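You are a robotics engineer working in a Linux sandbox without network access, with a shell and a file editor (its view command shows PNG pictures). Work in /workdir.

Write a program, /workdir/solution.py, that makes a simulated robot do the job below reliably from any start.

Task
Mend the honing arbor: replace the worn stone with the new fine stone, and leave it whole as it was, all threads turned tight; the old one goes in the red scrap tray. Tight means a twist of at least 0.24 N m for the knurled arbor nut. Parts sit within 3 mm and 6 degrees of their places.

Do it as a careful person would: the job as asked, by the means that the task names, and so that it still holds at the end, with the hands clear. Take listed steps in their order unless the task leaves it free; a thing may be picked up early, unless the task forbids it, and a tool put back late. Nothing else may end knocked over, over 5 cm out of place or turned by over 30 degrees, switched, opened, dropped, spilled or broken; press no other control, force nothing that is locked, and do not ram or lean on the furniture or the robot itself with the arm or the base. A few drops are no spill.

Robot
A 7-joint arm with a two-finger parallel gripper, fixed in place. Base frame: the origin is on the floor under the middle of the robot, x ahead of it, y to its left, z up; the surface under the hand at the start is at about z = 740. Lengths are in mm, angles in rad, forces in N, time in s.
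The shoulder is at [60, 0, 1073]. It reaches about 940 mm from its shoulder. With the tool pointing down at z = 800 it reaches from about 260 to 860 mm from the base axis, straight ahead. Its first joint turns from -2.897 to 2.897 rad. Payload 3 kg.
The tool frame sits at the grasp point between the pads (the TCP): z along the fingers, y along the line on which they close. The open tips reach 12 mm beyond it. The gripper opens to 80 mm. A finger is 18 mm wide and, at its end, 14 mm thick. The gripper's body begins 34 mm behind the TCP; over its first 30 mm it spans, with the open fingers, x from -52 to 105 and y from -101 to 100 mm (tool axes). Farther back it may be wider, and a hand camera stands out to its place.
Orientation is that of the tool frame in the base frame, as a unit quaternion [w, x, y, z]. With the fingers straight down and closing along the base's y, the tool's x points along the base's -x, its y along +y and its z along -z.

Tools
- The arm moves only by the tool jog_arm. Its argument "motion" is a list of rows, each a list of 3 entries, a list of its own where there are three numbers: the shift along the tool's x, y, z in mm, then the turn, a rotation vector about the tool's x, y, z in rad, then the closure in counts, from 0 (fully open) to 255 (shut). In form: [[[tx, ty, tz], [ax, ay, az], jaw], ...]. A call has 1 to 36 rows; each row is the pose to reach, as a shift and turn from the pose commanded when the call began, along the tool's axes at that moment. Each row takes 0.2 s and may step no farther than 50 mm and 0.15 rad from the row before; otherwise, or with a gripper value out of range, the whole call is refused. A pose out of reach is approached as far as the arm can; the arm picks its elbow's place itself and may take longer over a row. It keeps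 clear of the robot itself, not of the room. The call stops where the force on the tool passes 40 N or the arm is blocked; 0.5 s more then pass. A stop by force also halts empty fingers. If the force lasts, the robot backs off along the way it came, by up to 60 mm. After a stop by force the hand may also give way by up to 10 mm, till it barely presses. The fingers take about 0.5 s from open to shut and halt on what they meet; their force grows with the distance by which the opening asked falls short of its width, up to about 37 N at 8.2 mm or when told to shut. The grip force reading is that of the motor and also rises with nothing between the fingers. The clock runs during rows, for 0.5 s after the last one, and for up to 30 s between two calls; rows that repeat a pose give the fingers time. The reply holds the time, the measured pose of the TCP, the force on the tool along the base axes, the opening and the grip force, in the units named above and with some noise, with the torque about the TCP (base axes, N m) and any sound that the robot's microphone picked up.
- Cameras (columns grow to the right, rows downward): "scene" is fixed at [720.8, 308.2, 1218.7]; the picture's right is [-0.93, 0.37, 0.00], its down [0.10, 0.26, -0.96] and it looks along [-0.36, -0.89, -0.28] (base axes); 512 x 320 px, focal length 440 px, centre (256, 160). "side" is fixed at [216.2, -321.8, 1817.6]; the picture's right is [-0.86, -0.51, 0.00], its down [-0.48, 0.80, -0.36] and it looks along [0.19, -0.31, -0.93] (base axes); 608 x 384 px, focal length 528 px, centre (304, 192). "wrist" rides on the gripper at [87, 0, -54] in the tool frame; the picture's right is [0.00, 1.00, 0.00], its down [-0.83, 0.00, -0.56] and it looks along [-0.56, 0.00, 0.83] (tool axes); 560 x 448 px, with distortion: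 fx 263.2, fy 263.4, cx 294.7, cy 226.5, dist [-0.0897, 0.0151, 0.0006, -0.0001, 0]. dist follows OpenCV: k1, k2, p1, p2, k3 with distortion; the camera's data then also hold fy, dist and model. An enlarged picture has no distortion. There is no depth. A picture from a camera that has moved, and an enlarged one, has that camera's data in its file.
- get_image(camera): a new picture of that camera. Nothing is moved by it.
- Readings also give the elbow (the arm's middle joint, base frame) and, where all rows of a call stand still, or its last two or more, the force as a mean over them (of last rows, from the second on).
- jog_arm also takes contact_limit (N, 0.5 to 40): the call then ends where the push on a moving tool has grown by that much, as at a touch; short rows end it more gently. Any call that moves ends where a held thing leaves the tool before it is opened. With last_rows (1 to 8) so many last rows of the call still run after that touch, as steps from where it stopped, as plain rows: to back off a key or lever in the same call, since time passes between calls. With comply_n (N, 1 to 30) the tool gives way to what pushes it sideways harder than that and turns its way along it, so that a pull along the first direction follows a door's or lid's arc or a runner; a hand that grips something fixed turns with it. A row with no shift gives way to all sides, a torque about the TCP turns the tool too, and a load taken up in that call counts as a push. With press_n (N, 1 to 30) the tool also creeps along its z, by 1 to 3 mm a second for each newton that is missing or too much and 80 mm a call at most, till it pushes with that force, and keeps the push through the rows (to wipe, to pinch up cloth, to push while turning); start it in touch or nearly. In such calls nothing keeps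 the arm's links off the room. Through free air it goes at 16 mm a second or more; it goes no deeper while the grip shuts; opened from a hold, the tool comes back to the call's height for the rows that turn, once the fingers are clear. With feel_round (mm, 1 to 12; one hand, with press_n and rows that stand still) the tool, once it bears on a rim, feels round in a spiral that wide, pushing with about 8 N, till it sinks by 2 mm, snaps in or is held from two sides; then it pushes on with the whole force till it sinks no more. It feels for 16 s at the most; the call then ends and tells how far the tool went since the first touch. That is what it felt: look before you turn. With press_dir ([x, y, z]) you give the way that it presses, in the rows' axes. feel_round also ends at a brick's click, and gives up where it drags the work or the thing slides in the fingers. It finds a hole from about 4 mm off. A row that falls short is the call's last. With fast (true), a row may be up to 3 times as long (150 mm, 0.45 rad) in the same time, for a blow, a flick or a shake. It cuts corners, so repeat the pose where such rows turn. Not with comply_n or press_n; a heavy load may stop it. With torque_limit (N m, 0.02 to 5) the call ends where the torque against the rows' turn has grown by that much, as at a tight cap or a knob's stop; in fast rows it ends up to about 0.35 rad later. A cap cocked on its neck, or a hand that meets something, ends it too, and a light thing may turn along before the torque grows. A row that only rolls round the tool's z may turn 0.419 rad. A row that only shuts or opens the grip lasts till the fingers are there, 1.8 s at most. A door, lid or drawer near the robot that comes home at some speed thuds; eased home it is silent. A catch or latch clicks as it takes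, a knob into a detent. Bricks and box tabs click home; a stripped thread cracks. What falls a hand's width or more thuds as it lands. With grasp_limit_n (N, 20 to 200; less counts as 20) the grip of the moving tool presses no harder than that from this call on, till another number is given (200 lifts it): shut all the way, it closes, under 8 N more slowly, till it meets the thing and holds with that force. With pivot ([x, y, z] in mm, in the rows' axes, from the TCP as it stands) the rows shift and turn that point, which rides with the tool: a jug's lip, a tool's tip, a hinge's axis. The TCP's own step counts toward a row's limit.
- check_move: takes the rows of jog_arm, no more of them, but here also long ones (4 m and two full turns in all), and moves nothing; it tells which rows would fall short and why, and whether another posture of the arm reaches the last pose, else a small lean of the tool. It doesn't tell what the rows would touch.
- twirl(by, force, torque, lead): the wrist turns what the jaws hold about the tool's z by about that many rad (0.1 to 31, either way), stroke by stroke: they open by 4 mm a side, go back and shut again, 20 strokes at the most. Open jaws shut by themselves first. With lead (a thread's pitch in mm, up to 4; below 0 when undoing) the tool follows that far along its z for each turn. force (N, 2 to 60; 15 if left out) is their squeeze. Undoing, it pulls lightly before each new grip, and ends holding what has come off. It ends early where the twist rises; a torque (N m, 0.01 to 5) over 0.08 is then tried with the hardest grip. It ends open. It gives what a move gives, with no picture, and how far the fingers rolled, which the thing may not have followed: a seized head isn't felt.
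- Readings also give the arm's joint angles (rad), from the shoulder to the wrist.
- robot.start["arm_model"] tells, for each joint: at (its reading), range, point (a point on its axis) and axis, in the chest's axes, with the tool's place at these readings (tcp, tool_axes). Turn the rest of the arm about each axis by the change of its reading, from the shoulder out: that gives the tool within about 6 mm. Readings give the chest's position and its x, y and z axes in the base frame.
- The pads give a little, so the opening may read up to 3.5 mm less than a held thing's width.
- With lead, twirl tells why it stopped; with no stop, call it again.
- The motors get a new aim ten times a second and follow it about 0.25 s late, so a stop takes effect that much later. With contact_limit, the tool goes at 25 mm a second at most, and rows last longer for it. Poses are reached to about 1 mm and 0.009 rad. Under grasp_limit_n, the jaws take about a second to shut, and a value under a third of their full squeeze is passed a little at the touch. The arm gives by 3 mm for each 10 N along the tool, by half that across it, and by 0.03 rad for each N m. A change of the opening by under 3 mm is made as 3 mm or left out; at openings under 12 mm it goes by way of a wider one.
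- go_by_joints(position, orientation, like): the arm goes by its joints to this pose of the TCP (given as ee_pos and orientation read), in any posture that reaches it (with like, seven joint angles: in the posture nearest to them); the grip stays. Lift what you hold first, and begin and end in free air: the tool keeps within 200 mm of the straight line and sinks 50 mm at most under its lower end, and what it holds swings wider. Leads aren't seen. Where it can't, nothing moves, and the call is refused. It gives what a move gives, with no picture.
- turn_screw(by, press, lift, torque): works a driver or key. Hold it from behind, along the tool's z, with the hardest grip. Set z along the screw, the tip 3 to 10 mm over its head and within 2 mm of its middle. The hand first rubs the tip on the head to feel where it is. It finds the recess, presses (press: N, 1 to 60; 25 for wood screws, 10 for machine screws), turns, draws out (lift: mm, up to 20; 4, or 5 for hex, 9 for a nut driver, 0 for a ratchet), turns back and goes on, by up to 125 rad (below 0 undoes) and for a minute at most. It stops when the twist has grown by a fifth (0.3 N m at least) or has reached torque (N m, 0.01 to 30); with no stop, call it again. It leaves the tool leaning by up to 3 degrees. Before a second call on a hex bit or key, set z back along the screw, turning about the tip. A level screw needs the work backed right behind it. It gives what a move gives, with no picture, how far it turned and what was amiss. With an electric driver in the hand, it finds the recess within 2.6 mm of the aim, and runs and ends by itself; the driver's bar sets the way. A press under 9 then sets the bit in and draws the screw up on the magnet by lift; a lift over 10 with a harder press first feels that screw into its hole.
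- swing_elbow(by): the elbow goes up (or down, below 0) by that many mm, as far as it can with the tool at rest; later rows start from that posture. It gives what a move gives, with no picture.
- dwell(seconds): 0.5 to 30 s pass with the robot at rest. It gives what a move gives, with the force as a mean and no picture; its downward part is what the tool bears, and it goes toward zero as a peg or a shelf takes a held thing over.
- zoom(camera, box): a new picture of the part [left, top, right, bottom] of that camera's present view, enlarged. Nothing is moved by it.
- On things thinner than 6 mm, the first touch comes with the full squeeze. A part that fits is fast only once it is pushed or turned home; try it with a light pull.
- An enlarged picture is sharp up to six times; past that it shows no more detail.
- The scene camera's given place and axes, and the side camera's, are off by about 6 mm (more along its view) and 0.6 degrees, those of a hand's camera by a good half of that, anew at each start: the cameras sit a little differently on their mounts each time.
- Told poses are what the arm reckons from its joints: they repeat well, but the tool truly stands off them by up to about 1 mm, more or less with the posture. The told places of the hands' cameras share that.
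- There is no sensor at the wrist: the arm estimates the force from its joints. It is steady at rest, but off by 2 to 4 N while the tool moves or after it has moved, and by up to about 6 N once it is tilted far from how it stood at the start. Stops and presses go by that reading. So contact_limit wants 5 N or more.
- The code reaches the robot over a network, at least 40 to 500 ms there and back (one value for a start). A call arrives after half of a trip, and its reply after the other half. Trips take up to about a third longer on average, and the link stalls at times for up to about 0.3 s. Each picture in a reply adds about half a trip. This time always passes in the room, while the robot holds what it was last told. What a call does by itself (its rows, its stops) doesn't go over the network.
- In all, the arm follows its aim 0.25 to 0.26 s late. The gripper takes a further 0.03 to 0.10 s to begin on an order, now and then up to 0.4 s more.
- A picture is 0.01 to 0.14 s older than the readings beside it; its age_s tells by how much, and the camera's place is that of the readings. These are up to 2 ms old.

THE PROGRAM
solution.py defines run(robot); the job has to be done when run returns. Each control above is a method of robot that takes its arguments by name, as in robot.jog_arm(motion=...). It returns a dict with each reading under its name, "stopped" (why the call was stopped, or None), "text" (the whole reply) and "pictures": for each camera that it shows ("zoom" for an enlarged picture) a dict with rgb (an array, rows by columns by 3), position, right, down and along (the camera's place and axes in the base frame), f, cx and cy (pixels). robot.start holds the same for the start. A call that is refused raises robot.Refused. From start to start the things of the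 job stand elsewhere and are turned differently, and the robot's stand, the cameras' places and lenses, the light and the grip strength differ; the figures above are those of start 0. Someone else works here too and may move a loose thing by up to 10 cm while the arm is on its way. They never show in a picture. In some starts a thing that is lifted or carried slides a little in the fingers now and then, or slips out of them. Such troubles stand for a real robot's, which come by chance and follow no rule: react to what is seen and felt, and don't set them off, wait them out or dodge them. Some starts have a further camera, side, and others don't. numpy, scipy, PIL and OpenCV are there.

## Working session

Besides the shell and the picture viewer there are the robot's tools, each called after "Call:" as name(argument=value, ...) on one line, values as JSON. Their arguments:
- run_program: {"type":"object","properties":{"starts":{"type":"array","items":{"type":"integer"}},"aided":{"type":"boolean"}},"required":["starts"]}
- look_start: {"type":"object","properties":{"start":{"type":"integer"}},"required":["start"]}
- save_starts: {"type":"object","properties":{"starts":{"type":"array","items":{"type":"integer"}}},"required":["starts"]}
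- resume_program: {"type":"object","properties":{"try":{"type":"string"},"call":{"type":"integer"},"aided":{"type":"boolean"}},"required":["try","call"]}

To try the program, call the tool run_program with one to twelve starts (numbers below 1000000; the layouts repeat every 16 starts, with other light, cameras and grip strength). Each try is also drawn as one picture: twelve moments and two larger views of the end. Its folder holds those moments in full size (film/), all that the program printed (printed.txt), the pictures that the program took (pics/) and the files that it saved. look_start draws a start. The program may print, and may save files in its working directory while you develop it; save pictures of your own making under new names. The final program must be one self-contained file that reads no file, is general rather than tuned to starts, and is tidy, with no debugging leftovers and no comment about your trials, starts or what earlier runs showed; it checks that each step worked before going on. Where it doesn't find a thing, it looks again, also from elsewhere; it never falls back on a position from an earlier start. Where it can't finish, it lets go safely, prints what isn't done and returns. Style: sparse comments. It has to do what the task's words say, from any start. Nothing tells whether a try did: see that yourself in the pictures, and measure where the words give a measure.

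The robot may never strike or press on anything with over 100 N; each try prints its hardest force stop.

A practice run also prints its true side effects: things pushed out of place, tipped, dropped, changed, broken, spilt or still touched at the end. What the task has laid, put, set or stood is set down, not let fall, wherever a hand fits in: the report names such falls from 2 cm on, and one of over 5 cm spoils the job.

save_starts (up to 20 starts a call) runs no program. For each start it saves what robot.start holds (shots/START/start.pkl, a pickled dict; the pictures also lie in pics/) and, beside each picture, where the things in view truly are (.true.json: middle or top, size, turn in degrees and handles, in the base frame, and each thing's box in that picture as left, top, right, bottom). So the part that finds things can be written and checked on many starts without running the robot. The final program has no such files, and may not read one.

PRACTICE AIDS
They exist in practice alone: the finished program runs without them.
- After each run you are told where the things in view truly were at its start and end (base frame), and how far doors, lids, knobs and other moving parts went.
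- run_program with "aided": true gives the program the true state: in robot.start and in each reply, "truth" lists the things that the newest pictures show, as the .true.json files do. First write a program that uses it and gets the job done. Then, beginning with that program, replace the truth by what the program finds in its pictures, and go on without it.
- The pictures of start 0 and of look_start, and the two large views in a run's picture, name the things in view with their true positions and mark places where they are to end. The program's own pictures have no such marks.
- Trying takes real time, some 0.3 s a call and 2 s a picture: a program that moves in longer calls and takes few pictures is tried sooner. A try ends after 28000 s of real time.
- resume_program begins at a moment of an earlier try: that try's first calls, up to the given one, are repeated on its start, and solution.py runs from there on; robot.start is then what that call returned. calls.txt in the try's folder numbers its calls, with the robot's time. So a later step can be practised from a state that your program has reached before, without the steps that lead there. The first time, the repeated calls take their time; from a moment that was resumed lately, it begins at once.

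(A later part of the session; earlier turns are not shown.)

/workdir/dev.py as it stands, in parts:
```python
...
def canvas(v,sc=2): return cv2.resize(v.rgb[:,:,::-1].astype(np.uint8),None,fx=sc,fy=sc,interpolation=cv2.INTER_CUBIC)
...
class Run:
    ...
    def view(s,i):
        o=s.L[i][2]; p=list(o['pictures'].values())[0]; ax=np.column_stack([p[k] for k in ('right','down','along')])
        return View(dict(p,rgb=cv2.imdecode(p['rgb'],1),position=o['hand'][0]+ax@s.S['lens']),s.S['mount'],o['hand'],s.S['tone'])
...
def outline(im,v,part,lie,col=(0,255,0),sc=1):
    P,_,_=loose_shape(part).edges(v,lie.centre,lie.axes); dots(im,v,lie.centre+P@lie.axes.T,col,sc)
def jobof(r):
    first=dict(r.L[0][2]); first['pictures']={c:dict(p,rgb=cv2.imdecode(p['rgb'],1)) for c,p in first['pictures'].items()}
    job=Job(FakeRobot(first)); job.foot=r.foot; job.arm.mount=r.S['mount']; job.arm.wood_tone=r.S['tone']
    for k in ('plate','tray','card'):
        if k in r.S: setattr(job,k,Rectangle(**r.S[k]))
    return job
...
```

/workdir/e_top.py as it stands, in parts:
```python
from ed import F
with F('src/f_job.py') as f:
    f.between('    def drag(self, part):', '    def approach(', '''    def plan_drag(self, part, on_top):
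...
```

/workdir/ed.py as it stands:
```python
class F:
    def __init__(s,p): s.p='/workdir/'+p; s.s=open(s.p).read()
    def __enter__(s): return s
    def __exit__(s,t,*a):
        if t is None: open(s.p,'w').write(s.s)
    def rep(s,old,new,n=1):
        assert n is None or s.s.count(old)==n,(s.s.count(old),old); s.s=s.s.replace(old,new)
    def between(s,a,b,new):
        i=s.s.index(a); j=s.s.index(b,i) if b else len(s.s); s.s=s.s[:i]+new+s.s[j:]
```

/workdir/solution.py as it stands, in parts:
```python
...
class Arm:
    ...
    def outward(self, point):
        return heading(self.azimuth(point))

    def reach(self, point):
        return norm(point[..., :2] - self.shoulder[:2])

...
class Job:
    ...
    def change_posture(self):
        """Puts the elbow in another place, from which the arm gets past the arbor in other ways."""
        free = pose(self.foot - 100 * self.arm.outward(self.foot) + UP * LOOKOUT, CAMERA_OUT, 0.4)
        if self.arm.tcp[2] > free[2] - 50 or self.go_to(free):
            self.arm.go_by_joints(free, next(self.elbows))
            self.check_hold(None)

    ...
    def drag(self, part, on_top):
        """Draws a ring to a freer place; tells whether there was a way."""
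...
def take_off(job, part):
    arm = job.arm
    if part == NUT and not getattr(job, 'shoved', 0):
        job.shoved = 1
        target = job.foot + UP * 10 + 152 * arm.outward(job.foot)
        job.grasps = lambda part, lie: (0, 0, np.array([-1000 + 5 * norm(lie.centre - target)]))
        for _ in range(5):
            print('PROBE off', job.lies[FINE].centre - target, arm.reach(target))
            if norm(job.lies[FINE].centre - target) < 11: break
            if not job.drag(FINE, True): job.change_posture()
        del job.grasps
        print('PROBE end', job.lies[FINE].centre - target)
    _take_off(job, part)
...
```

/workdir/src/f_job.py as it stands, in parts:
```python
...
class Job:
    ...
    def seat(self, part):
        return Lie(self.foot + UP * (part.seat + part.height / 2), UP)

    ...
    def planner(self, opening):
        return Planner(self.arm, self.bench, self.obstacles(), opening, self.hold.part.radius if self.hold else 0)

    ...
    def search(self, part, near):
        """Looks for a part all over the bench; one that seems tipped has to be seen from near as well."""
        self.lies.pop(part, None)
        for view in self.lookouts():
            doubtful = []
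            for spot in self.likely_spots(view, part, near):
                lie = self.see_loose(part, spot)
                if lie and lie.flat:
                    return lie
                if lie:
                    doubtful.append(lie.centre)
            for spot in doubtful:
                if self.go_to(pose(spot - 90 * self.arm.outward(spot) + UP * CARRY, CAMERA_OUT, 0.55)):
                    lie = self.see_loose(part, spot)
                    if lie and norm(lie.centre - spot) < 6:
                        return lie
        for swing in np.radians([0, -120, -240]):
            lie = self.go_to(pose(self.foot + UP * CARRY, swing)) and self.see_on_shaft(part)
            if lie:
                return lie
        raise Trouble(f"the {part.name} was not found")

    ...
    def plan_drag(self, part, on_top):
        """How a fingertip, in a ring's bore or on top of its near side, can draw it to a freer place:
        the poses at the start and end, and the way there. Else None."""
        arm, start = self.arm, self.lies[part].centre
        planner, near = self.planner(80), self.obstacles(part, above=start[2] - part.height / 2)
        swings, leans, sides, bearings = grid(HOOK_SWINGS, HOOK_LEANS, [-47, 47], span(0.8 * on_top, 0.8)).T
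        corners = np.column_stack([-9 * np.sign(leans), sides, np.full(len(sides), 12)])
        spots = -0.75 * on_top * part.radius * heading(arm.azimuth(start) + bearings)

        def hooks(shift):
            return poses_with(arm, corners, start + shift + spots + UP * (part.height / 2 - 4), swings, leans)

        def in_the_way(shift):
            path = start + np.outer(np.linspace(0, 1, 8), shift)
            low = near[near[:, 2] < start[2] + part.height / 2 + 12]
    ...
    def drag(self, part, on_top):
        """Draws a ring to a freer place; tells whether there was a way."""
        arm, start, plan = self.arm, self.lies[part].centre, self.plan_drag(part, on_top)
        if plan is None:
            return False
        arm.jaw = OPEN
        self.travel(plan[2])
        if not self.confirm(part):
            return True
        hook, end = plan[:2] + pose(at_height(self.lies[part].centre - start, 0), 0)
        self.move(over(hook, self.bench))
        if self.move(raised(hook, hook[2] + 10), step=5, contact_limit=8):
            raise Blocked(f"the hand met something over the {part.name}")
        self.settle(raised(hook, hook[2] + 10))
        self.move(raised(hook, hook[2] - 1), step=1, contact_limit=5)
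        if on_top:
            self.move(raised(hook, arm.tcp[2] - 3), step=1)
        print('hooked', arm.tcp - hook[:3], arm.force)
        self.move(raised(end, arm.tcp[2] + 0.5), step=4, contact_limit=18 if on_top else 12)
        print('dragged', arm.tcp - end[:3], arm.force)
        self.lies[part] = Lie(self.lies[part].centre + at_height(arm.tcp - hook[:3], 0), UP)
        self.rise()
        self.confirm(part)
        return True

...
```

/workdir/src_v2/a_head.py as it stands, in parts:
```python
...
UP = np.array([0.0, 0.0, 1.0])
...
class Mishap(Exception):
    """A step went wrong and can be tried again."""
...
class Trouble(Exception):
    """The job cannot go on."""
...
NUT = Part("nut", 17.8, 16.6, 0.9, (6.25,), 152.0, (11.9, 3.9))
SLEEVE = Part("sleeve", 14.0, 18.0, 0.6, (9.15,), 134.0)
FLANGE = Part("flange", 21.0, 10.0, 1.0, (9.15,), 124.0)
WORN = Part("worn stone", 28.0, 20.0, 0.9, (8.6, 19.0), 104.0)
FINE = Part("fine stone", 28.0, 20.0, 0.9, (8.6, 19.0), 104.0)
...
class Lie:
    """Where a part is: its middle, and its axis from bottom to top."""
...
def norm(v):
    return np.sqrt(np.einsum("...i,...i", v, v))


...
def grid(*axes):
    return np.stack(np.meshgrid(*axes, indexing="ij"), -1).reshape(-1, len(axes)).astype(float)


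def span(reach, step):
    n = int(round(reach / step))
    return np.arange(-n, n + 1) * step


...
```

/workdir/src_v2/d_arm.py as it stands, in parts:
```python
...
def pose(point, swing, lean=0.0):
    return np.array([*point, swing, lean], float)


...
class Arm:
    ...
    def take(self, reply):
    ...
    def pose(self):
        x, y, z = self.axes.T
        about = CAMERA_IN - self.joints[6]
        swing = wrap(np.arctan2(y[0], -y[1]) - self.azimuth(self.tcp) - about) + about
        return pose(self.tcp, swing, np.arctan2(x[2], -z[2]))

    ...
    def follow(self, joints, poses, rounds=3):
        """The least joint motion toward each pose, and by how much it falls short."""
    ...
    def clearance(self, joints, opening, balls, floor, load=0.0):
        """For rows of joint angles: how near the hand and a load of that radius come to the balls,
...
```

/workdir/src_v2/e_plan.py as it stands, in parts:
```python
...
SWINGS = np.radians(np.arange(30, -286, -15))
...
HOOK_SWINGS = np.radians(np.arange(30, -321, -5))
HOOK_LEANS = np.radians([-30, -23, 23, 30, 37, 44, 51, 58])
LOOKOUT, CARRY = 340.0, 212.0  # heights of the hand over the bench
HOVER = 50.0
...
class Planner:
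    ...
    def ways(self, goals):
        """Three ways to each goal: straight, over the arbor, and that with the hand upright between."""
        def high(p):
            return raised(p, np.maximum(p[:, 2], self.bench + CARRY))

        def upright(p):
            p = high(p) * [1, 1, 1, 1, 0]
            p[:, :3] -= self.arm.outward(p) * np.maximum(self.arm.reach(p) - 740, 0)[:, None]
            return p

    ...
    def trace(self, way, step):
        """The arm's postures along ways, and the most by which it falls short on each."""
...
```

View /workdir/runs/047_start2/film.png

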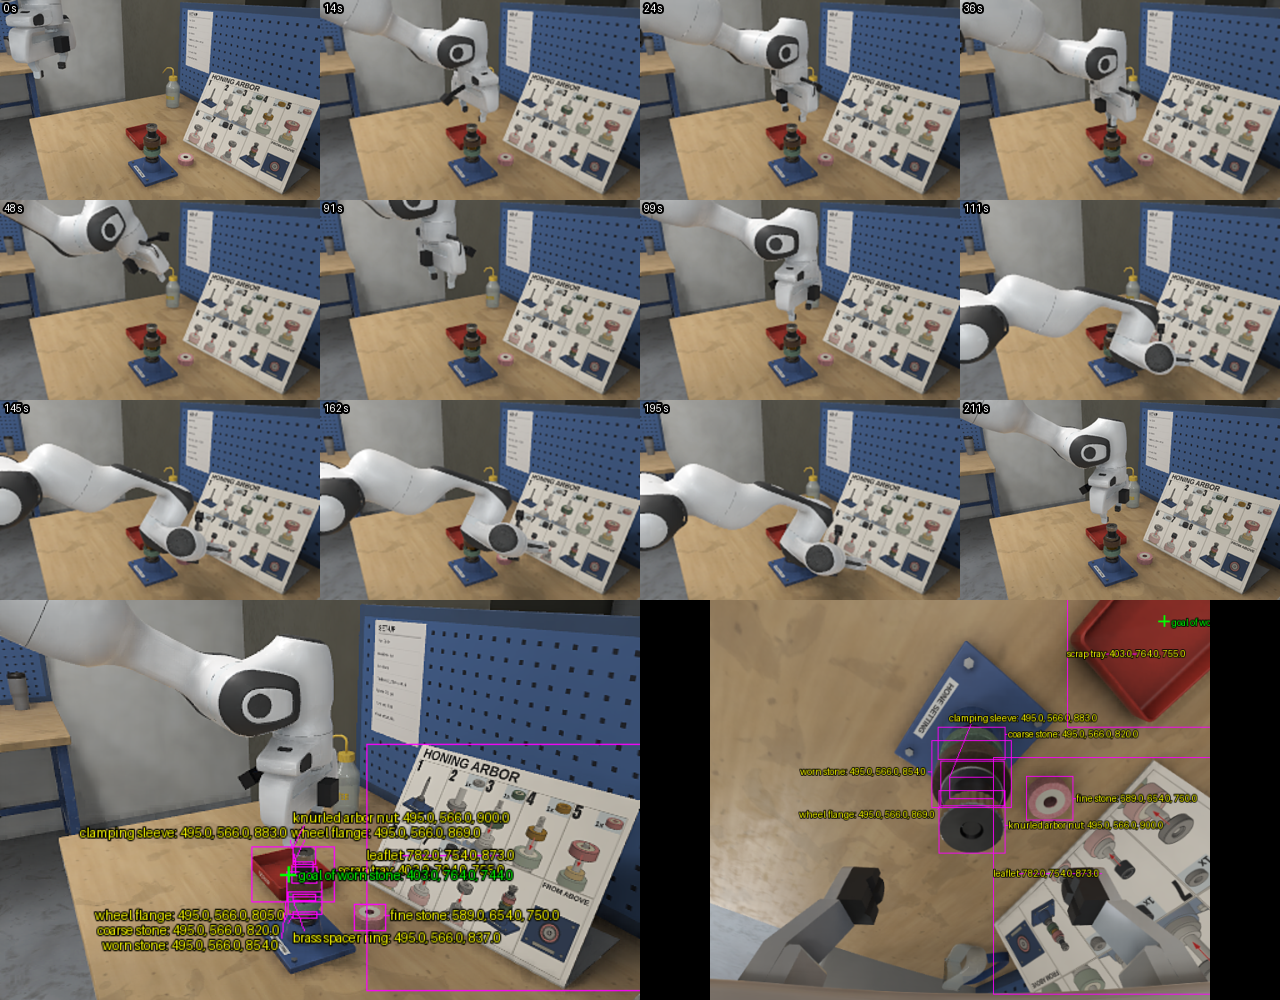

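```bash
cd /workdir && tail -8 runs/047_start2/notes.txt | cut -c1-150; cat > t36.py <<'EOF'
from dev import *
r=Run(47,2); j=jobof(r); arm=j.arm
for i in range(70,77): print(i,r.L[i][0],r.L[i][2]['hand'][0],r.L[i][2].get('joint angles'))
arm.take(r.L[73][2]); print(arm.pose[:3],np.degrees(arm.pose[3:]),arm.limits.T)
j.lies={p:j.seat(p) for p in (WORN,FLANGE,SLEEVE,NUT)}
P=j.planner(80); g=pose(j.foot+UP*LOOKOUT,0,0.55)
for w in P.ways(g[None]):
    post,worst=P.trace(w,15); gaps=arm.clearance(post[:,0],80,P.obstacles,j.bench)
    print(worst,gaps.min(),gaps.argmin(),len(gaps),gaps[0],gaps[-1])
v=r.view(74); im=canvas(v,1); outline(im,v,FINE,Lie(np.array([589,654,750.]),UP)); cv2.imwrite('v/a.png',im)
EOF
python3 t36.py
```

```text
[62|163] PROBE off [  0.79 -32.77  -0.13] 865.4267894838819
[62|163] drag True [ 0. 25.  0.] (array([-320.,   58.]), array([  2.5 , -20.85,  -0.  ])) 5.315021816278415
[65|186] loose? fine stone [588.43 653.42 749.96]  0.67 True
[70|195] hooked [0.88 0.2  4.04] [ 2.9 -0.8  5.9]
[71|197] dragged [-1.06 -0.74  1.44] [2.  0.5 1.2]
[74|201] loose? fine stone [599.43 657.02 749.97]  0.14 True
[74|201] loose? fine stone [594.78 671.67 767.97] [0.38 0.92 0.  ] 0.13 True
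[76|210] Stopped, since the fine stone was not found. Not done: take off the nut; take off the sleeve; take off the flange; lay the worn stone in the 
70 jog_arm [638.5 625.1 773.9] [0.731, 1.281, 0.072, 0.958, 1.459, 0.583, 1.18]
71 jog_arm [636.7 650.1 771.3] [0.778, 1.398, 0.024, 0.764, 1.367, 0.62, 1.319]
72 jog_arm [636.9 650.3 821.1] [0.771, 1.246, 0.031, 0.916, 1.361, 0.614, 1.321]
73 dwell [636.7 650.5 821. ] [0.773, 1.246, 0.033, 0.916, 1.361, 0.614, 1.319]
74 zoom [636.7 650.5 821. ] None
75 jog_arm [637.  649.9 951.8] [0.782, 0.976, 0.0, 1.094, 1.269, 0.658, 1.473]
76 jog_arm [495.4 565.7 951.8] [1.176, 0.651, -0.34, 1.471, 0.243, 1.054, 0.913]
[636.7 650.5 821. ] [-319.89   57.48] [[-2.86 -1.73 -2.86  0.1  -2.86 -0.58 -3.65]
 [ 2.86  1.73  2.86  3.04  2.86  3.12  2.08]]
[979.55] -111.68883665066141 9 61 1.8605222702026367 282.1690996542716
[937.37] -76.71068110477916 20 69 1.8605222702026367 303.6739138443327
[34.54] 1.8605222702026367 0 92 1.8605222702026367 156.87594909667968
```

```bash
cd /workdir && cat >> t36.py <<'EOF'
w=P.ways(g[None])[2]; q=arm.joints[None]
for a,b in zip(w,w[1:]):
    print('leg',b[0,:3],np.degrees(b[0,3:]))
    for k,p in enumerate(np.linspace(a,b,int(norm((b-a)*[1,1,1,150,200]).max()/15)+2)[1:]):
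        q,s=arm.follow(q,p)
        if k%4==0 or s>1: print('  ',q[0],s)
EOF
python3 t36.py | tail -42
```

```text
75 jog_arm [637.  649.9 951.8] [0.782, 0.976, 0.0, 1.094, 1.269, 0.658, 1.473]
76 jog_arm [495.4 565.7 951.8] [1.176, 0.651, -0.34, 1.471, 0.243, 1.054, 0.913]
[636.7 650.5 821. ] [-319.89   57.48] [[-2.86 -1.73 -2.86  0.1  -2.86 -0.58 -3.65]
 [ 2.86  1.73  2.86  3.04  2.86  3.12  2.08]]
[979.55] -111.68883665066141 9 61 1.8605222702026367 282.1690996542716
[937.37] -76.71068110477916 20 69 1.8605222702026367 303.6739138443327
[34.54] 1.8605222702026367 0 92 1.8605222702026367 156.87594909667968
leg [636.7 650.5 952. ] [-319.89   57.48]
   [0.77 1.21 0.03 0.95 1.36 0.62 1.34] [0.]
   [0.78 1.08 0.01 1.04 1.33 0.64 1.39] [0.]
   [ 0.8   0.98 -0.02  1.09  1.29  0.66  1.47] [0.]
leg [550.99 553.85 952.  ] [-319.89    0.  ]
   [ 0.82  0.94 -0.06  1.14  1.23  0.67  1.53] [0.]
   [ 0.95  0.85 -0.22  1.26  1.    0.72  1.77] [0.]
   [ 1.07  0.8  -0.37  1.32  0.76  0.84  1.98] [0.]
   [ 1.12  0.79 -0.44  1.33  0.66  0.93  2.05] [6.33]
   [ 1.16  0.8  -0.49  1.32  0.63  0.97  2.05] [16.1]
   [ 1.21  0.81 -0.55  1.32  0.61  1.03  2.05] [23.46]
   [ 1.25  0.83 -0.62  1.31  0.6   1.09  2.05] [28.76]
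   [ 1.3   0.85 -0.69  1.29  0.6   1.15  2.05] [32.36]
   [ 1.35  0.88 -0.76  1.28  0.6   1.21  2.05] [34.54]
leg [ 495.11  565.58 1080.  ] [0. 0.]
   [ 1.35  0.88 -0.77  1.28  0.61  1.22  2.05] [4.56]
   [ 1.33  0.84 -0.72  1.29  0.55  1.21  1.69] [0.]
   [ 1.31  0.8  -0.66  1.29  0.49  1.21  1.32] [0.]
   [ 1.28  0.76 -0.61  1.3   0.44  1.21  0.96] [0.]
   [ 1.25  0.73 -0.55  1.31  0.38  1.21  0.59] [0.]
   [ 1.21  0.7  -0.49  1.31  0.33  1.21  0.22] [0.]
   [ 1.18  0.67 -0.43  1.31  0.28  1.22 -0.15] [0.]
   [ 1.14  0.64 -0.37  1.32  0.23  1.22 -0.52] [0.]
   [ 1.1   0.62 -0.31  1.32  0.19  1.23 -0.89] [0.]
   [ 1.07  0.6  -0.24  1.31  0.15  1.24 -1.26] [0.]
   [ 1.03  0.59 -0.18  1.31  0.11  1.26 -1.63] [0.]
   [ 0.99  0.57 -0.12  1.3   0.07  1.27 -2.  ] [0.]
   [ 0.95  0.56 -0.06  1.3   0.04  1.29 -2.38] [0.]
   [ 0.91  0.55 -0.01  1.29  0.    1.3  -2.75] [0.]
   [ 0.88  0.54  0.05  1.28 -0.03  1.32 -3.13] [0.]
leg [ 495.11  565.58 1080.  ] [ 0.   31.51]
   [ 0.87  0.49  0.05  1.38 -0.03  1.2  -3.13] [0.]
   [ 0.86  0.33  0.06  1.71 -0.03  0.76 -3.13] [0.]
leg [ 495.11  565.58 1080.  ] [ 0.   31.51]
   [ 0.86  0.28  0.05  1.88 -0.03  0.43 -3.12] [0.]
```

```bash
cd /workdir && cat > e2.py <<'EOF'
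from ed import F
with F('src/e_plan.py') as f:
    f.rep('''            p = high(p) * [1, 1, 1, 1, 0]
''','''            p = high(p)
            p[:, 3], p[:, 4] = np.maximum(p[:, 3], SWINGS[-2]), 0
''')
    f.rep('''LOOKOUT, CARRY =''','''PAD_LEANS = np.radians([-30, -23, 16, 23, 30, 37])  # at which a fingertip touches down with its pad
LOOKOUT, CARRY =''')
with F('src/f_job.py') as f:
    f.rep('''        swings, leans, sides, bearings = grid(HOOK_SWINGS, HOOK_LEANS, [-47, 47], span(0.8 * on_top, 0.8)).T
''','''        leans, bearings = (PAD_LEANS, [-0.8, 0, 0.8]) if on_top else (HOOK_LEANS, [0])
        swings, leans, sides, bearings = grid(HOOK_SWINGS, leans, [-47, 47], bearings).T
''')
    f.rep("arm.tcp[2] - 3), step=1)","arm.tcp[2] - 4.5), step=1)")
    f.rep('''raise Trouble(f"the {part.name} was not found")''','''raise Mishap(f"the {part.name} was not found")''')
EOF
python3 e2.py; (OMP_NUM_THREADS=1 OPENBLAS_NUM_THREADS=1 timeout 1500 python3 t35.py > t35.out 2>&1 &) ; sleep 570; cat t35.out
```

```text
 165 ok T(-51,-2) 24s                   |ok pppT(-51,-2) 34s                |XX pppppppp 27s                    |ok ppT(75,-36) 36s                
 150 ok T(-50,-2) 31s                   |ok ppT(77,-37) 36s                 |ok ppT(76,-36) 40s                 |ok pph(57,-63) 29s                
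 135 ok h(-51,-2) 17s                   |ok pph(77,-37) 63s                 |ok T(73,-31) 24s                   |ok T(75,-36) 26s                  
 120 ok h(-51,-2) 20s                   |ok h(80,-36) 16s                   |ok h(80,-37) 19s                   |ok h(61,-64) 23s                  
```

```bash
cd /workdir && cat > x.py <<'EOF'


_put_on = Job.put_on
def put_on(job, part):
    arm = job.arm
    if part == FINE and not getattr(job, 'shoved', 0):
        job.shoved = 1
        target = job.foot + UP * 10 + 150 * arm.outward(job.foot)
        job.grasps = lambda part, lie: (0, 0, np.array([-1000 + 5 * norm(lie.centre - target)]))
        for _ in range(6):
            print('PROBE off', job.lies[FINE].centre - target, arm.reach(target))
            if norm(job.lies[FINE].centre - target) < 14: break
            if not (job.drag(FINE, True) or job.drag(FINE, False)): job.change_posture()
        del job.grasps
        print('PROBE end', job.lies[FINE].centre - target)
        job.elbows = cycle([0, 1.4, -1.4]); job.change_posture()
    _put_on(job, part)
Job.put_on = put_on
EOF
cat src/*.py x.py devlog.py > solution.py; python3 -m py_compile solution.py; sleep 100; cat t35.out | tail -4
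```

```text
 165                                    |                                   |                                   |                                  
 150                                    |                                   |                                   |                                  
 135 XX pppppppp 122s                   |XX pppppppp 163s                   |XX pppppppp 60s                    |ok ppT(76,-36) 65s                
 120 XX pppppppp 144s                   |XX pppT(-25,-1)pppp 181s           |ok ppT(77,-37) 30s                 |ok T(75,-36) 21s                  
```

Call:
run_program(starts=[2,9,15,0,14], aided=true)

```text
start 2: the program ran to its end; ended at 899 s after 498 calls; force stops 0; side effects: none; picture: runs/048_start2/film.png
truly, at the start (base frame, mm): wheel flange middle [495.0, 566.0, 805.0], turned -45.0 degrees; coarse stone middle [495.0, 566.0, 820.0], turned -45.0 degrees; brass spacer ring middle [495.0, 566.0, 837.0], turned -45.0 degrees; fine stone middle [594.0, 648.0, 750.0], turned 111.0 degrees; wheel flange middle [495.0, 566.0, 869.0], turned -45.0 degrees; clamping sleeve middle [495.0, 566.0, 883.0], turned -45.0 degrees; knurled arbor nut middle [495.0, 566.0, 900.0], turned -45.0 degrees; worn stone middle [495.0, 566.0, 854.0], turned -45.0 degrees; red scrap tray inside top [403.0, 764.0, 744.0], turned -45.0 degrees
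truly, at the end (base frame, mm): wheel flange middle [495.0, 566.0, 805.0], turned -47.0 degrees; coarse stone middle [495.0, 566.0, 820.0], turned -47.0 degrees; brass spacer ring middle [495.0, 566.0, 837.0], turned -48.0 degrees; fine stone middle [495.0, 566.0, 854.0], turned 108.0 degrees; wheel flange middle [495.0, 566.0, 869.0], turned -90.0 degrees; clamping sleeve middle [495.0, 566.0, 883.0], turned -50.0 degrees; knurled arbor nut middle [495.0, 566.0, 900.0], turned 77.0 degrees; worn stone middle [396.0, 757.0, 754.0], turned -85.0 degrees; red scrap tray inside top [403.0, 764.0, 744.0], turned -45.0 degrees; scrap tray middle [403.0, 764.0, 755.0], turned -45.0 degrees; leaflet middle [782.0, 754.0, 873.0], turned -34.0 degrees
[151] Trying again, since the flange slipped out of the fingers.
[166] Trying again, since the worn stone slipped out of the fingers.
[318] Trying again, since the flange slipped out of the fingers.
[495] The nut took a twist of 0.45 N m.
[498] Done.

start 9: the program ran to its end; ended at 928 s after 454 calls; force stops 0; side effects: none; picture: runs/048_start9/film.png
truly, at the start (base frame, mm): wheel flange middle [636.0, 424.0, 805.0], turned -45.0 degrees; coarse stone middle [636.0, 424.0, 820.0], turned -45.0 degrees; brass spacer ring middle [636.0, 424.0, 837.0], turned -45.0 degrees; fine stone middle [726.0, 475.0, 750.0], turned 40.0 degrees; wheel flange middle [636.0, 424.0, 869.0], turned -45.0 degrees; clamping sleeve middle [636.0, 424.0, 883.0], turned -45.0 degrees; knurled arbor nut middle [636.0, 424.0, 900.0], turned -45.0 degrees; worn stone middle [636.0, 424.0, 854.0], turned -45.0 degrees; red scrap tray inside top [544.0, 622.0, 744.0], turned -45.0 degrees
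truly, at the end (base frame, mm): wheel flange middle [636.0, 425.0, 805.0], turned -47.0 degrees; coarse stone middle [636.0, 424.0, 820.0], turned -47.0 degrees; brass spacer ring middle [636.0, 425.0, 837.0], turned -48.0 degrees; fine stone middle [636.0, 424.0, 854.0], turned 24.0 degrees; wheel flange middle [637.0, 424.0, 869.0], turned -95.0 degrees; clamping sleeve middle [637.0, 424.0, 883.0], turned -83.0 degrees; knurled arbor nut middle [636.0, 424.0, 900.0], turned 103.0 degrees; worn stone middle [545.0, 622.0, 754.0], turned 166.0 degrees; red scrap tray inside top [543.0, 623.0, 744.0], turned -45.0 degrees; scrap tray middle [543.0, 623.0, 755.0], turned -45.0 degrees
[238] Trying again, since the hand met something over the fine stone.
[451] The nut took a twist of 0.46 N m.
[454] Done.

start 15: the program ran to its end; ended at 946 s after 452 calls; force stops 0; side effects: none; picture: runs/048_start15/film.png
truly, at the start (base frame, mm): wheel flange middle [750.0, -100.0, 805.0], turned -90.0 degrees; coarse stone middle [750.0, -100.0, 820.0], turned -90.0 degrees; brass spacer ring middle [750.0, -100.0, 837.0], turned -90.0 degrees; fine stone middle [846.0, -152.0, 750.0], turned -60.0 degrees; wheel flange middle [750.0, -100.0, 869.0], turned -90.0 degrees; clamping sleeve middle [750.0, -100.0, 883.0], turned -90.0 degrees; knurled arbor nut middle [750.0, -100.0, 900.0], turned -90.0 degrees; worn stone middle [750.0, -100.0, 854.0], turned -90.0 degrees; red scrap tray inside top [825.0, 105.0, 744.0], turned -90.0 degrees
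truly, at the end (base frame, mm): wheel flange middle [750.0, -100.0, 805.0], turned -92.0 degrees; coarse stone middle [750.0, -100.0, 820.0], turned -92.0 degrees; brass spacer ring middle [750.0, -100.0, 837.0], turned -93.0 degrees; fine stone middle [750.0, -100.0, 854.0], turned -69.0 degrees; wheel flange middle [750.0, -100.0, 869.0], turned -102.0 degrees; clamping sleeve middle [750.0, -100.0, 883.0], turned -112.0 degrees; knurled arbor nut middle [750.0, -100.0, 900.0], turned 37.0 degrees; worn stone middle [827.0, 105.0, 754.0], turned -150.0 degrees; red scrap tray inside top [825.0, 105.0, 744.0], turned -90.0 degrees; scrap tray middle [825.0, 105.0, 755.0], turned -90.0 degrees; leaflet middle [1065.0, -111.0, 873.0], turned -100.0 degrees
[449] The nut took a twist of 0.49 N m.
[452] Done.

start 0: the program ran to its end; ended at 911 s after 558 calls; force stops 0; side effects: none; picture: runs/048_start0/film.png
truly, at the start (base frame, mm): wheel flange middle [353.0, -636.0, 805.0], turned -135.0 degrees; coarse stone middle [353.0, -636.0, 820.0], turned -135.0 degrees; brass spacer ring middle [353.0, -636.0, 837.0], turned -135.0 degrees; fine stone middle [459.0, -704.0, 750.0], turned 122.0 degrees; wheel flange middle [353.0, -636.0, 869.0], turned -135.0 degrees; clamping sleeve middle [353.0, -636.0, 883.0], turned -135.0 degrees; knurled arbor nut middle [353.0, -636.0, 900.0], turned -135.0 degrees; worn stone middle [353.0, -636.0, 854.0], turned -135.0 degrees; red scrap tray inside top [551.0, -545.0, 744.0], turned -135.0 degrees
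truly, at the end (base frame, mm): wheel flange middle [353.0, -637.0, 805.0], turned -137.0 degrees; coarse stone middle [353.0, -637.0, 820.0], turned -137.0 degrees; brass spacer ring middle [353.0, -637.0, 837.0], turned -137.0 degrees; fine stone middle [353.0, -637.0, 854.0], turned 109.0 degrees; wheel flange middle [354.0, -637.0, 869.0], turned 146.0 degrees; clamping sleeve middle [354.0, -637.0, 883.0], turned 176.0 degrees; knurled arbor nut middle [353.0, -636.0, 900.0], turned -19.0 degrees; worn stone middle [551.0, -545.0, 754.0], turned -163.0 degrees; red scrap tray inside top [551.0, -545.0, 744.0], turned -135.0 degrees; leaflet middle [588.0, -827.0, 873.0], turned -127.0 degrees; scrap tray middle [551.0, -545.0, 755.0], turned -135.0 degrees
[353] Trying again, since the fine stone did not go into its place.
[555] The nut took a twist of 0.50 N m.
[558] Done.

start 14: the program ran to its end; ended at 1054 s after 596 calls; force stops 0; side effects: none; picture: runs/048_start14/film.png
truly, at the start (base frame, mm): wheel flange middle [636.0, 424.0, 805.0], turned -45.0 degrees; coarse stone middle [636.0, 424.0, 820.0], turned -45.0 degrees; brass spacer ring middle [636.0, 424.0, 837.0], turned -45.0 degrees; fine stone middle [823.0, 451.0, 750.0], turned 117.0 degrees; wheel flange middle [636.0, 424.0, 869.0], turned -45.0 degrees; clamping sleeve middle [636.0, 424.0, 883.0], turned -45.0 degrees; knurled arbor nut middle [636.0, 424.0, 900.0], turned -45.0 degrees; worn stone middle [636.0, 424.0, 854.0], turned -45.0 degrees; red scrap tray inside top [544.0, 622.0, 744.0], turned -45.0 degrees
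truly, at the end (base frame, mm): wheel flange middle [636.0, 425.0, 805.0], turned -47.0 degrees; coarse stone middle [636.0, 425.0, 820.0], turned -47.0 degrees; brass spacer ring middle [636.0, 424.0, 837.0], turned -47.0 degrees; fine stone middle [637.0, 424.0, 854.0], turned 120.0 degrees; wheel flange middle [636.0, 424.0, 869.0], turned -78.0 degrees; clamping sleeve middle [637.0, 424.0, 883.0], turned -65.0 degrees; knurled arbor nut middle [636.0, 424.0, 900.0], turned 43.0 degrees; worn stone middle [536.0, 616.0, 754.0], turned -170.0 degrees; red scrap tray inside top [544.0, 622.0, 744.0], turned -45.0 degrees; scrap tray middle [544.0, 622.0, 755.0], turned -45.0 degrees; leaflet middle [897.0, 677.0, 873.0], turned -37.0 degrees
[212] Trying again, since the worn stone slipped out of the fingers.
[593] The nut took a twist of 0.49 N m.
[596] Done.
```

```bash
cd /workdir && for s in 2 9 15 0 14; do echo "-- $s"; grep -E "PROBE|drag|hooked|Trying|grasp fine|STOP" runs/048_start$s/notes.txt | sed 's/array//g' | cut -c1-120; done; echo; awk -F'[\\[|]' '$2>205 && $2<400' runs/048_start0/notes.txt | grep -v "loose?" | sed 's/array//g' | cut -c1-130 | tail -62
```

```text
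-- 2
[143|236] STOP stopped in row 7: the held thing left the tool; the commanded pose is now the measured one
[151|247] Trying again, since the flange slipped out of the fingers.
[161|266] STOP stopped in row 9: the held thing left the tool; the commanded pose is now the measured one
[166|271] Trying again, since the worn stone slipped out of the fingers.
[217|352] PROBE off [  7.75 -35.7    0.02] 863.456038087285
[217|352] drag True [-9.57 23.1   0.  ] (([-30.,  30.]), ([-20.93,  -1.71,  -0.  ])) -0.5619242919845924
[224|389] hooked [-0.59  0.37  3.63] [-2.8 -1.4  8.2]
[225|391] dragged [ 0.38 -0.86  3.53] [-0.4 -1.8  5.5]
[228|394] PROBE off [ -0.85 -14.08  -0.16] 863.456038087285
[228|394] drag True [ 0. 25.  0.] (([-25.,  37.]), ([  2.82, -20.81,  -0.  ])) 2.68959994343248
[238|429] hooked [-0.05  0.58  3.71] [ 0.9 -2.4  6.5]
[239|431] dragged [-0.94  0.27  3.91] [-1.3 -0.2  5.9]
[242|435] PROBE off [-1.94 10.94 -0.24] 863.456038087285
[242|435] PROBE end [-1.94 10.94 -0.24]
[244|442] drag True [-17.68  17.68   0.  ] (([-315.,   16.]), ([-12.65, -16.76,  -0.  ])) 15.08274864238085
[257|489] hooked [0.47 0.22 3.58] [-0.8 -2.2  6. ]
[258|491] dragged [1.74 0.1  3.98] [ 1.5 -3.   6.8]
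[261|495] drag True [-17.68  17.68   0.  ] (([-300.,   16.]), ([-12.18, -17.11,  -0.  ])) 2.4518484477858156
[271|539] hooked [1.75 0.59 3.62] [-2.9 -4.1  8.2]
[272|541] dragged [ 1.44 -0.32  4.12] [ 2.8 -3.1  7.2]
[275|544] grasp fine stone [-30.  36.   1.] [inf inf 33.] 5 1
[310|612] STOP stopped in row 7: the held thing left the tool; the commanded pose is now the measured one
[318|623] Trying again, since the flange slipped out of the fingers.
-- 9
[203|388] PROBE off [-31.03 -38.26  -0.02] 864.7859898659019
[203|388] drag True [17.68 17.68  0.  ] (([-10.,  16.]), ([-20.65,   3.81,  -0.  ])) -8.364934826978047
[213|425] hooked [-0.15  0.28  4.46] [3.9 1.9 5. ]
[214|427] dragged [-0.71 -0.75  4.16] [-1.6 -1.8  7.4]
[217|431] PROBE off [-15.84 -23.16   0.09] 864.7859898659019
[217|431] drag True [ 9.57 23.1   0.  ] (([-10.,  23.]), ([-20.67,   3.73,  -0.  ])) -15.447507682314043
[227|474] hooked [-0.26  0.13  4.1 ] [0.6 0.8 7.6]
[228|476] dragged [-0.44 -1.18  4.3 ] [-0.8 -1.6  8.2]
[231|480] PROBE off [-7.28 -4.12  0.05] 864.7859898659019
[231|480] PROBE end [-7.28 -4.12  0.05]
[233|487] drag False [-35.36  35.36   0.  ] (([-25.,  37.]), ([-0., -0., -0.])) 4.179279309947623
[238|513] STOP stopped in row 8: the arm was blocked; the commanded pose is now the measured one
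[238|513] Trying again, since the hand met something over the fine stone.
[240|516] drag True [-60.1  60.1   0. ] (([-25.,  30.]), ([-16.93, -12.43,  -0.  ])) -2.9091029825736587
[250|563] hooked [-0.1   0.04  4.07] [ 1.8 -1.1  9.1]
[251|568] dragged [ 2.15 -0.33  3.97] [ 5.3 -2.   7.2]
[254|572] grasp fine stone [ 0. 36.  1.] [23. 24. 25.] 1 17
-- 15
[201|392] PROBE off [-52.71 -30.61  -0.04] 847.2530852982608
[201|392] drag True [35.36 35.36  0.  ] (([-15.,  23.]), ([-17.22, -12.03,  -0.  ])) -2.4909905256069136
[209|431] hooked [0.25 0.29 3.58] [-3.1 -0.9  7.3]
[210|435] dragged [ 1.39 -0.22  3.88] [ 1.9 -1.9  8.5]
[213|438] PROBE off [-17.07   4.11  -0.15] 847.2530852982608
[213|438] drag True [25.  0.  0.] (([-210.,  -30.]), ([-12.37,  16.97,  -0.  ])) 4.23942535680648
[227|495] hooked [-0.22 -0.52  3.66] [-2.9  0.1  8.7]
[228|498] dragged [-0.33 -0.09  3.96] [-4.4  0.   8.2]
[231|501] PROBE off [ 6.75  3.79 -0.39] 847.2530852982608
[231|501] PROBE end [ 6.75  3.79 -0.39]
[234|514] drag False [ 0. 50.  0.] None 4.861720581588125
[234|514] drag True [ 0. 85.  0.] (([-35.,  30.]), ([-20.8 ,   2.88,  -0.  ])) 3.5049360166070134
[244|564] hooked [ 0.22 -0.27  4.19] [ 1.2 -0.2  7.7]
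[245|570] dragged [-0.16 -0.74  3.99] [-0.7 -3.   8.8]
[248|574] grasp fine stone [-30.  36.   0.] [3. 4. 5.] 1 31
-- 0
[200|311] PROBE off [42.43 68.86 -0.04] 851.1501770718127
[200|311] drag True [-32.53 -78.53   0.  ] (([-185.,  -23.]), ([-20.32,   5.3 ,  -0.  ])) 14.520364716048185
[213|356] hooked [0.06 0.24 3.68] [0.1 2.4 8.4]
[214|362] dragged [1.56 0.98 4.08] [0.5 4.8 9.5]
[217|365] PROBE off [11.92 -8.35 -0.04] 851.1501770718127
[217|365] drag True [-23.1    9.57   0.  ] (([-315.,   16.]), ([ 7.38, 19.66, -0.  ])) 1.6618486194697724
[231|402] hooked [ 0.27 -0.21  3.53] [ 0.1 -0.6  6.3]
[232|404] dragged [ 1.05 -0.52  3.93] [ 2.3 -0.9  5.7]
[235|407] PROBE off [-10.98   1.93  -0.17] 851.1501770718127
[235|407] PROBE end [-10.98   1.93  -0.17]
[241|424] drag False [60.1 60.1  0. ] (([-185.,  -23.]), ([-0.,  0., -0.])) 6.1488373179263025
[253|469] hooked [ 0.62 -0.08  1.81] [-0.1  0.5  1.4]
[254|474] dragged [-0.03  0.26  2.81] [-0.9 -0.5  1. ]
[257|477] grasp fine stone [-195.01  -16.      0.  ] [96. 97. 98.] 1 24
[279|509] grasp fine stone [-75.01  36.     0.  ] [-16. -15. -14.] 1 498
[298|539] grasp fine stone [-75.01  36.     0.  ] [-18. -17. -16.] 1 504
[317|565] grasp fine stone [-75.01  36.     0.  ] [-18. -17. -16.] 1 504
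[335|591] grasp fine stone [-75.01  36.     0.  ] [-18. -17. -16.] 1 504
[353|616] Trying again, since the fine stone did not go into its place.
[355|620] grasp fine stone [-75.01  36.     0.  ] [-18. -17. -16.] 1 504
[470|798] STOP stopped in row 3: the torque grew by the amount asked; the commanded pose is now the measured one
[478|806] STOP stopped in row 3: the torque grew by the amount asked; the commanded pose is now the measured one
[486|820] STOP stopped in row 16: the torque grew by the amount asked; the commanded pose is now the measured one
[508|860] STOP stopped in row 15: the torque grew by the amount asked; the commanded pose is now the measured one
-- 14
[180|270] STOP stopped in row 7: the held thing left the tool; the commanded pose is now the measured one
[212|314] Trying again, since the worn stone slipped out of the fingers.
[273|395] PROBE off [ 65.84 -62.26  -0.05] 865.7076345305122
[273|395] drag False [ -0. -25.   0.] (([-300.,   58.]), ([-0., -0., -0.])) 16.796205324222736
[283|448] hooked [-0.05  0.08 -0.29] [-1.1  1.3 -0.6]
[284|450] dragged [-0.3   0.44  0.11] [-0.8  0.9  0. ]
[287|453] PROBE off [ 65.9  -86.84  -0.29] 865.7076345305122
[287|453] drag True [-17.68  17.68   0.  ] (([-290.,   37.]), ([ -5.44, -20.28,  -0.  ])) 4.318170287809489
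[297|496] hooked [1.01 0.2  3.44] [-2.3 -1.5  6.5]
[298|498] dragged [ 0.95 -1.07  3.54] [-0.3 -0.4  4.9]
[301|501] PROBE off [ 46.61 -70.22  -0.42] 865.7076345305122
[301|501] drag True [-17.68  17.68   0.  ] (([-285.,   37.]), ([ -4.87, -20.43,  -0.  ])) 6.914155980581878
[308|536] hooked [ 0.77 -0.17  3.97] [-3.5 -1.   9.4]
[309|538] dragged [ 0.87 -0.85  3.67] [0.7 0.  5. ]
[312|541] PROBE off [ 28.45 -53.27  -0.42] 865.7076345305122
[312|541] drag True [  9.57 -23.1    0.  ] (([-275.,   23.]), ([-17.74, -11.23,  -0.  ])) 6.606795977335993
[322|576] hooked [ 0.91 -0.1   3.5 ] [-3.2 -1.2  7. ]
[323|578] dragged [0.47 0.82 3.8 ] [-0.1  1.4  5.5]
[326|580] PROBE off [ 37.24 -76.29  -0.51] 865.7076345305122
[326|580] drag True [-17.68  17.68   0.  ] (([-320.,   37.]), ([-18.05, -10.73,  -0.  ])) -9.27619332546599
[336|621] hooked [-0.53  0.5   4.16] [-0.2  2.   2.6]
[337|623] dragged [ 1.36 -2.45  3.96] [-0.4 -2.3  4.8]
[340|626] PROBE off [ 21.96 -60.7   -0.44] 865.7076345305122
[340|626] drag True [-9.57 23.1   0.  ] (([-320.,   37.]), ([-17.78, -11.17,  -0.  ])) 4.126306700819905
[350|665] hooked [-0.14  0.14  3.79] [-5.2 -1.2  5.8]
[351|667] dragged [ 0.45 -0.47  4.09] [-2.6 -1.5  6.7]
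[354|670] PROBE end [ 14.19 -39.4   -0.4 ]
[360|686] drag True [ 32.53 -78.53   0.  ] (([-320.,   37.]), ([-17.48, -11.63,  -0.  ])) 9.985263731869559
[374|736] hooked [-0.1   0.31  4.15] [-4.5 -1.4  2.6]
[375|741] dragged [ 0.55 -0.09  3.65] [-2.7  0.5  5.9]
[378|744] grasp fine stone [-135.01  -24.      0.  ] [ inf  inf 103.] 5 2
[402|782] grasp fine stone [-105.01   36.      0.  ] [-18. -17. -16.] 1 480

[235|407] PROBE off [-10.98   1.93  -0.17] 851.1501770718127
[235|407] PROBE end [-10.98   1.93  -0.17]
[241|424] deliver fine stone [36. 42. 45.]
[241|424] drag False [60.1 60.1  0. ] (([-185.,  -23.]), ([-0.,  0., -0.])) 6.1488373179263025
[253|469] hooked [ 0.62 -0.08  1.81] [-0.1  0.5  1.4]
[254|474] dragged [-0.03  0.26  2.81] [-0.9 -0.5  1. ]
[257|477] grasp fine stone [-195.01  -16.      0.  ] [96. 97. 98.] 1 24
[263|486] gripped fine stone 55.4 [-0.02 -0.75 -0.2 ]
[266|489] hold fine stone [ 0.98 -0.    5.16] moved [ 0.12 -0.    0.03] -0.2 0.77
[266|489] carry None
[266|489] carry (([ 503.89, -386.49,  740.2 ]), ([-195.  ,  -16.16]), ([-22., -21., -20.]), 3)
[271|497] hold fine stone [0.94 0.02 5.18] moved [-0.04  0.02  0.01] 0.0 0.75
[275|504] set down fine stone [ 0.32 -0.06 -0.43]
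[279|509] grasp fine stone [-75.01  36.     0.  ] [-16. -15. -14.] 1 498
[285|522] gripped fine stone 55.2 [-0.71  0.39 -0.09]
[288|525] hold fine stone [-1.66  0.05  6.8 ] moved [-0.29  0.05  0.04] 0.1 0.74
[288|525] carry None
[288|525] carry (([ 503.89, -386.49,  740.2 ]), ([-75.  ,  35.86]), ([-24., -23., -21.]), 1)
[290|528] hold fine stone [-1.68  0.02  6.83] moved [-0.02  0.02  0.03] 0.2 0.74
[294|535] set down fine stone [-0.54  0.4  -0.72]
[298|539] grasp fine stone [-75.01  36.     0.  ] [-18. -17. -16.] 1 504
[303|548] gripped fine stone 55.2 [-0.27 -0.02 -0.26]
[306|551] hold fine stone [-1.66  0.06  6.67] moved [-0.23  0.06  0.14] 0.2 0.74
[306|551] carry None
[306|551] carry (([ 503.89, -386.49,  740.2 ]), ([-75.  ,  35.96]), ([-24., -23., -21.]), 1)
[309|554] hold fine stone [-1.65  0.02  6.66] moved [ 0.01  0.02 -0.01] 0.1 0.74
[313|561] set down fine stone [-0.3   0.08 -0.66]
[317|565] grasp fine stone [-75.01  36.     0.  ] [-18. -17. -16.] 1 504
[322|574] gripped fine stone 55.2 [-0.25 -0.62 -0.1 ]
[325|577] hold fine stone [-2.    0.02  6.45] moved [-0.    0.02  0.13] 0.2 0.74
[325|577] carry None
[325|577] carry (([ 503.89, -386.49,  740.2 ]), ([-75.  ,  36.48]), ([-23., -22., -21.]), 1)
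[327|579] hold fine stone [-2.    0.06  6.43] moved [ 0.01  0.06 -0.01] 0.1 0.75
[331|586] set down fine stone [ 0.25 -0.01 -0.56]
[335|591] grasp fine stone [-75.01  36.     0.  ] [-18. -17. -16.] 1 504
[340|599] gripped fine stone 55.2 [ 0.19 -0.06  0.34]
[343|602] hold fine stone [-2.39  0.08  6.77] moved [-0.72  0.08 -0.33] 0.1 0.74
[343|602] carry None
[343|602] carry (([ 503.89, -386.49,  740.2 ]), ([-75.  ,  36.22]), ([-23., -22., -21.]), 1)
[345|604] hold fine stone [-2.39  0.09  6.76] moved [ 0.    0.09 -0.01] 0.1 0.75
[349|612] set down fine stone [ 0.31 -0.47 -0.46]
[353|616] Trying again, since the fine stone did not go into its place.
[355|620] deliver fine stone [36. 42. 45.]
[355|620] grasp fine stone [-75.01  36.     0.  ] [-18. -17. -16.] 1 504
[361|629] gripped fine stone 55.2 [0.01 0.46 0.9 ]
[364|632] hold fine stone [-1.69  0.09  7.76] moved [-0.02  0.09 -0.03] 0.2 0.74
[364|632] carry (([ 353.89, -636.49,  844.2 ]), ([-75.  ,  36.13]), ([-2., -1.,  0.]), 1)
[367|637] hold fine stone [-1.64  0.02  7.76] moved [0.05 0.02 0.  ] 0.0 0.75
[371|643] entered fine stone [-0.07 -0.4  -9.54] [-0.8  0.6 -0.3]
[373|649] slid fine stone [-0.07 -0.3  -0.24] [-1.9  0.6  2.1]
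[377|655] on shaft? fine stone [-0.23 -0.17  0.61] 0.68
[377|655] deliver flange [-24. -16.  -9.  -4.   0.   4.   9.  16.  23.  30.  36.  42.  45.]
[377|655] grasp flange [-45.   0.   0.] [-23. -22. -21.] 1 445
[383|666] gripped flange 40.9 [-0.04  0.12  0.17]
[386|669] hold flange [ 0.07 -0.02  8.73] moved [-0.03 -0.02  0.17] -0.2 0.82
[386|669] carry (([ 353.89, -636.49,  864.2 ]), ([-45.  ,  -0.29]), ([-3., -2., -1.]), 1)
[389|672] hold flange [ 0.11 -0.02  8.7 ] moved [ 0.04 -0.02 -0.03] -0.0 0.83
[392|678] entered flange [ 0.09 -0.28 -9.5 ] [-0.7  0.  -1. ]
[394|683] slid flange [ 0.09 -0.38 -0.1 ] [0.4 1.7 1.4]
[398|688] on shaft? flange [ 0.18 -0.35  0.55] 0.72
[398|688] deliver sleeve [-24. -16.  -9.  -4.   0.   4.   9.  16.  23.  30.  36.  42.  45.]
[398|688] grasp sleeve [-15.   4.   0.] [-23. -22. -21.] 1 494
```

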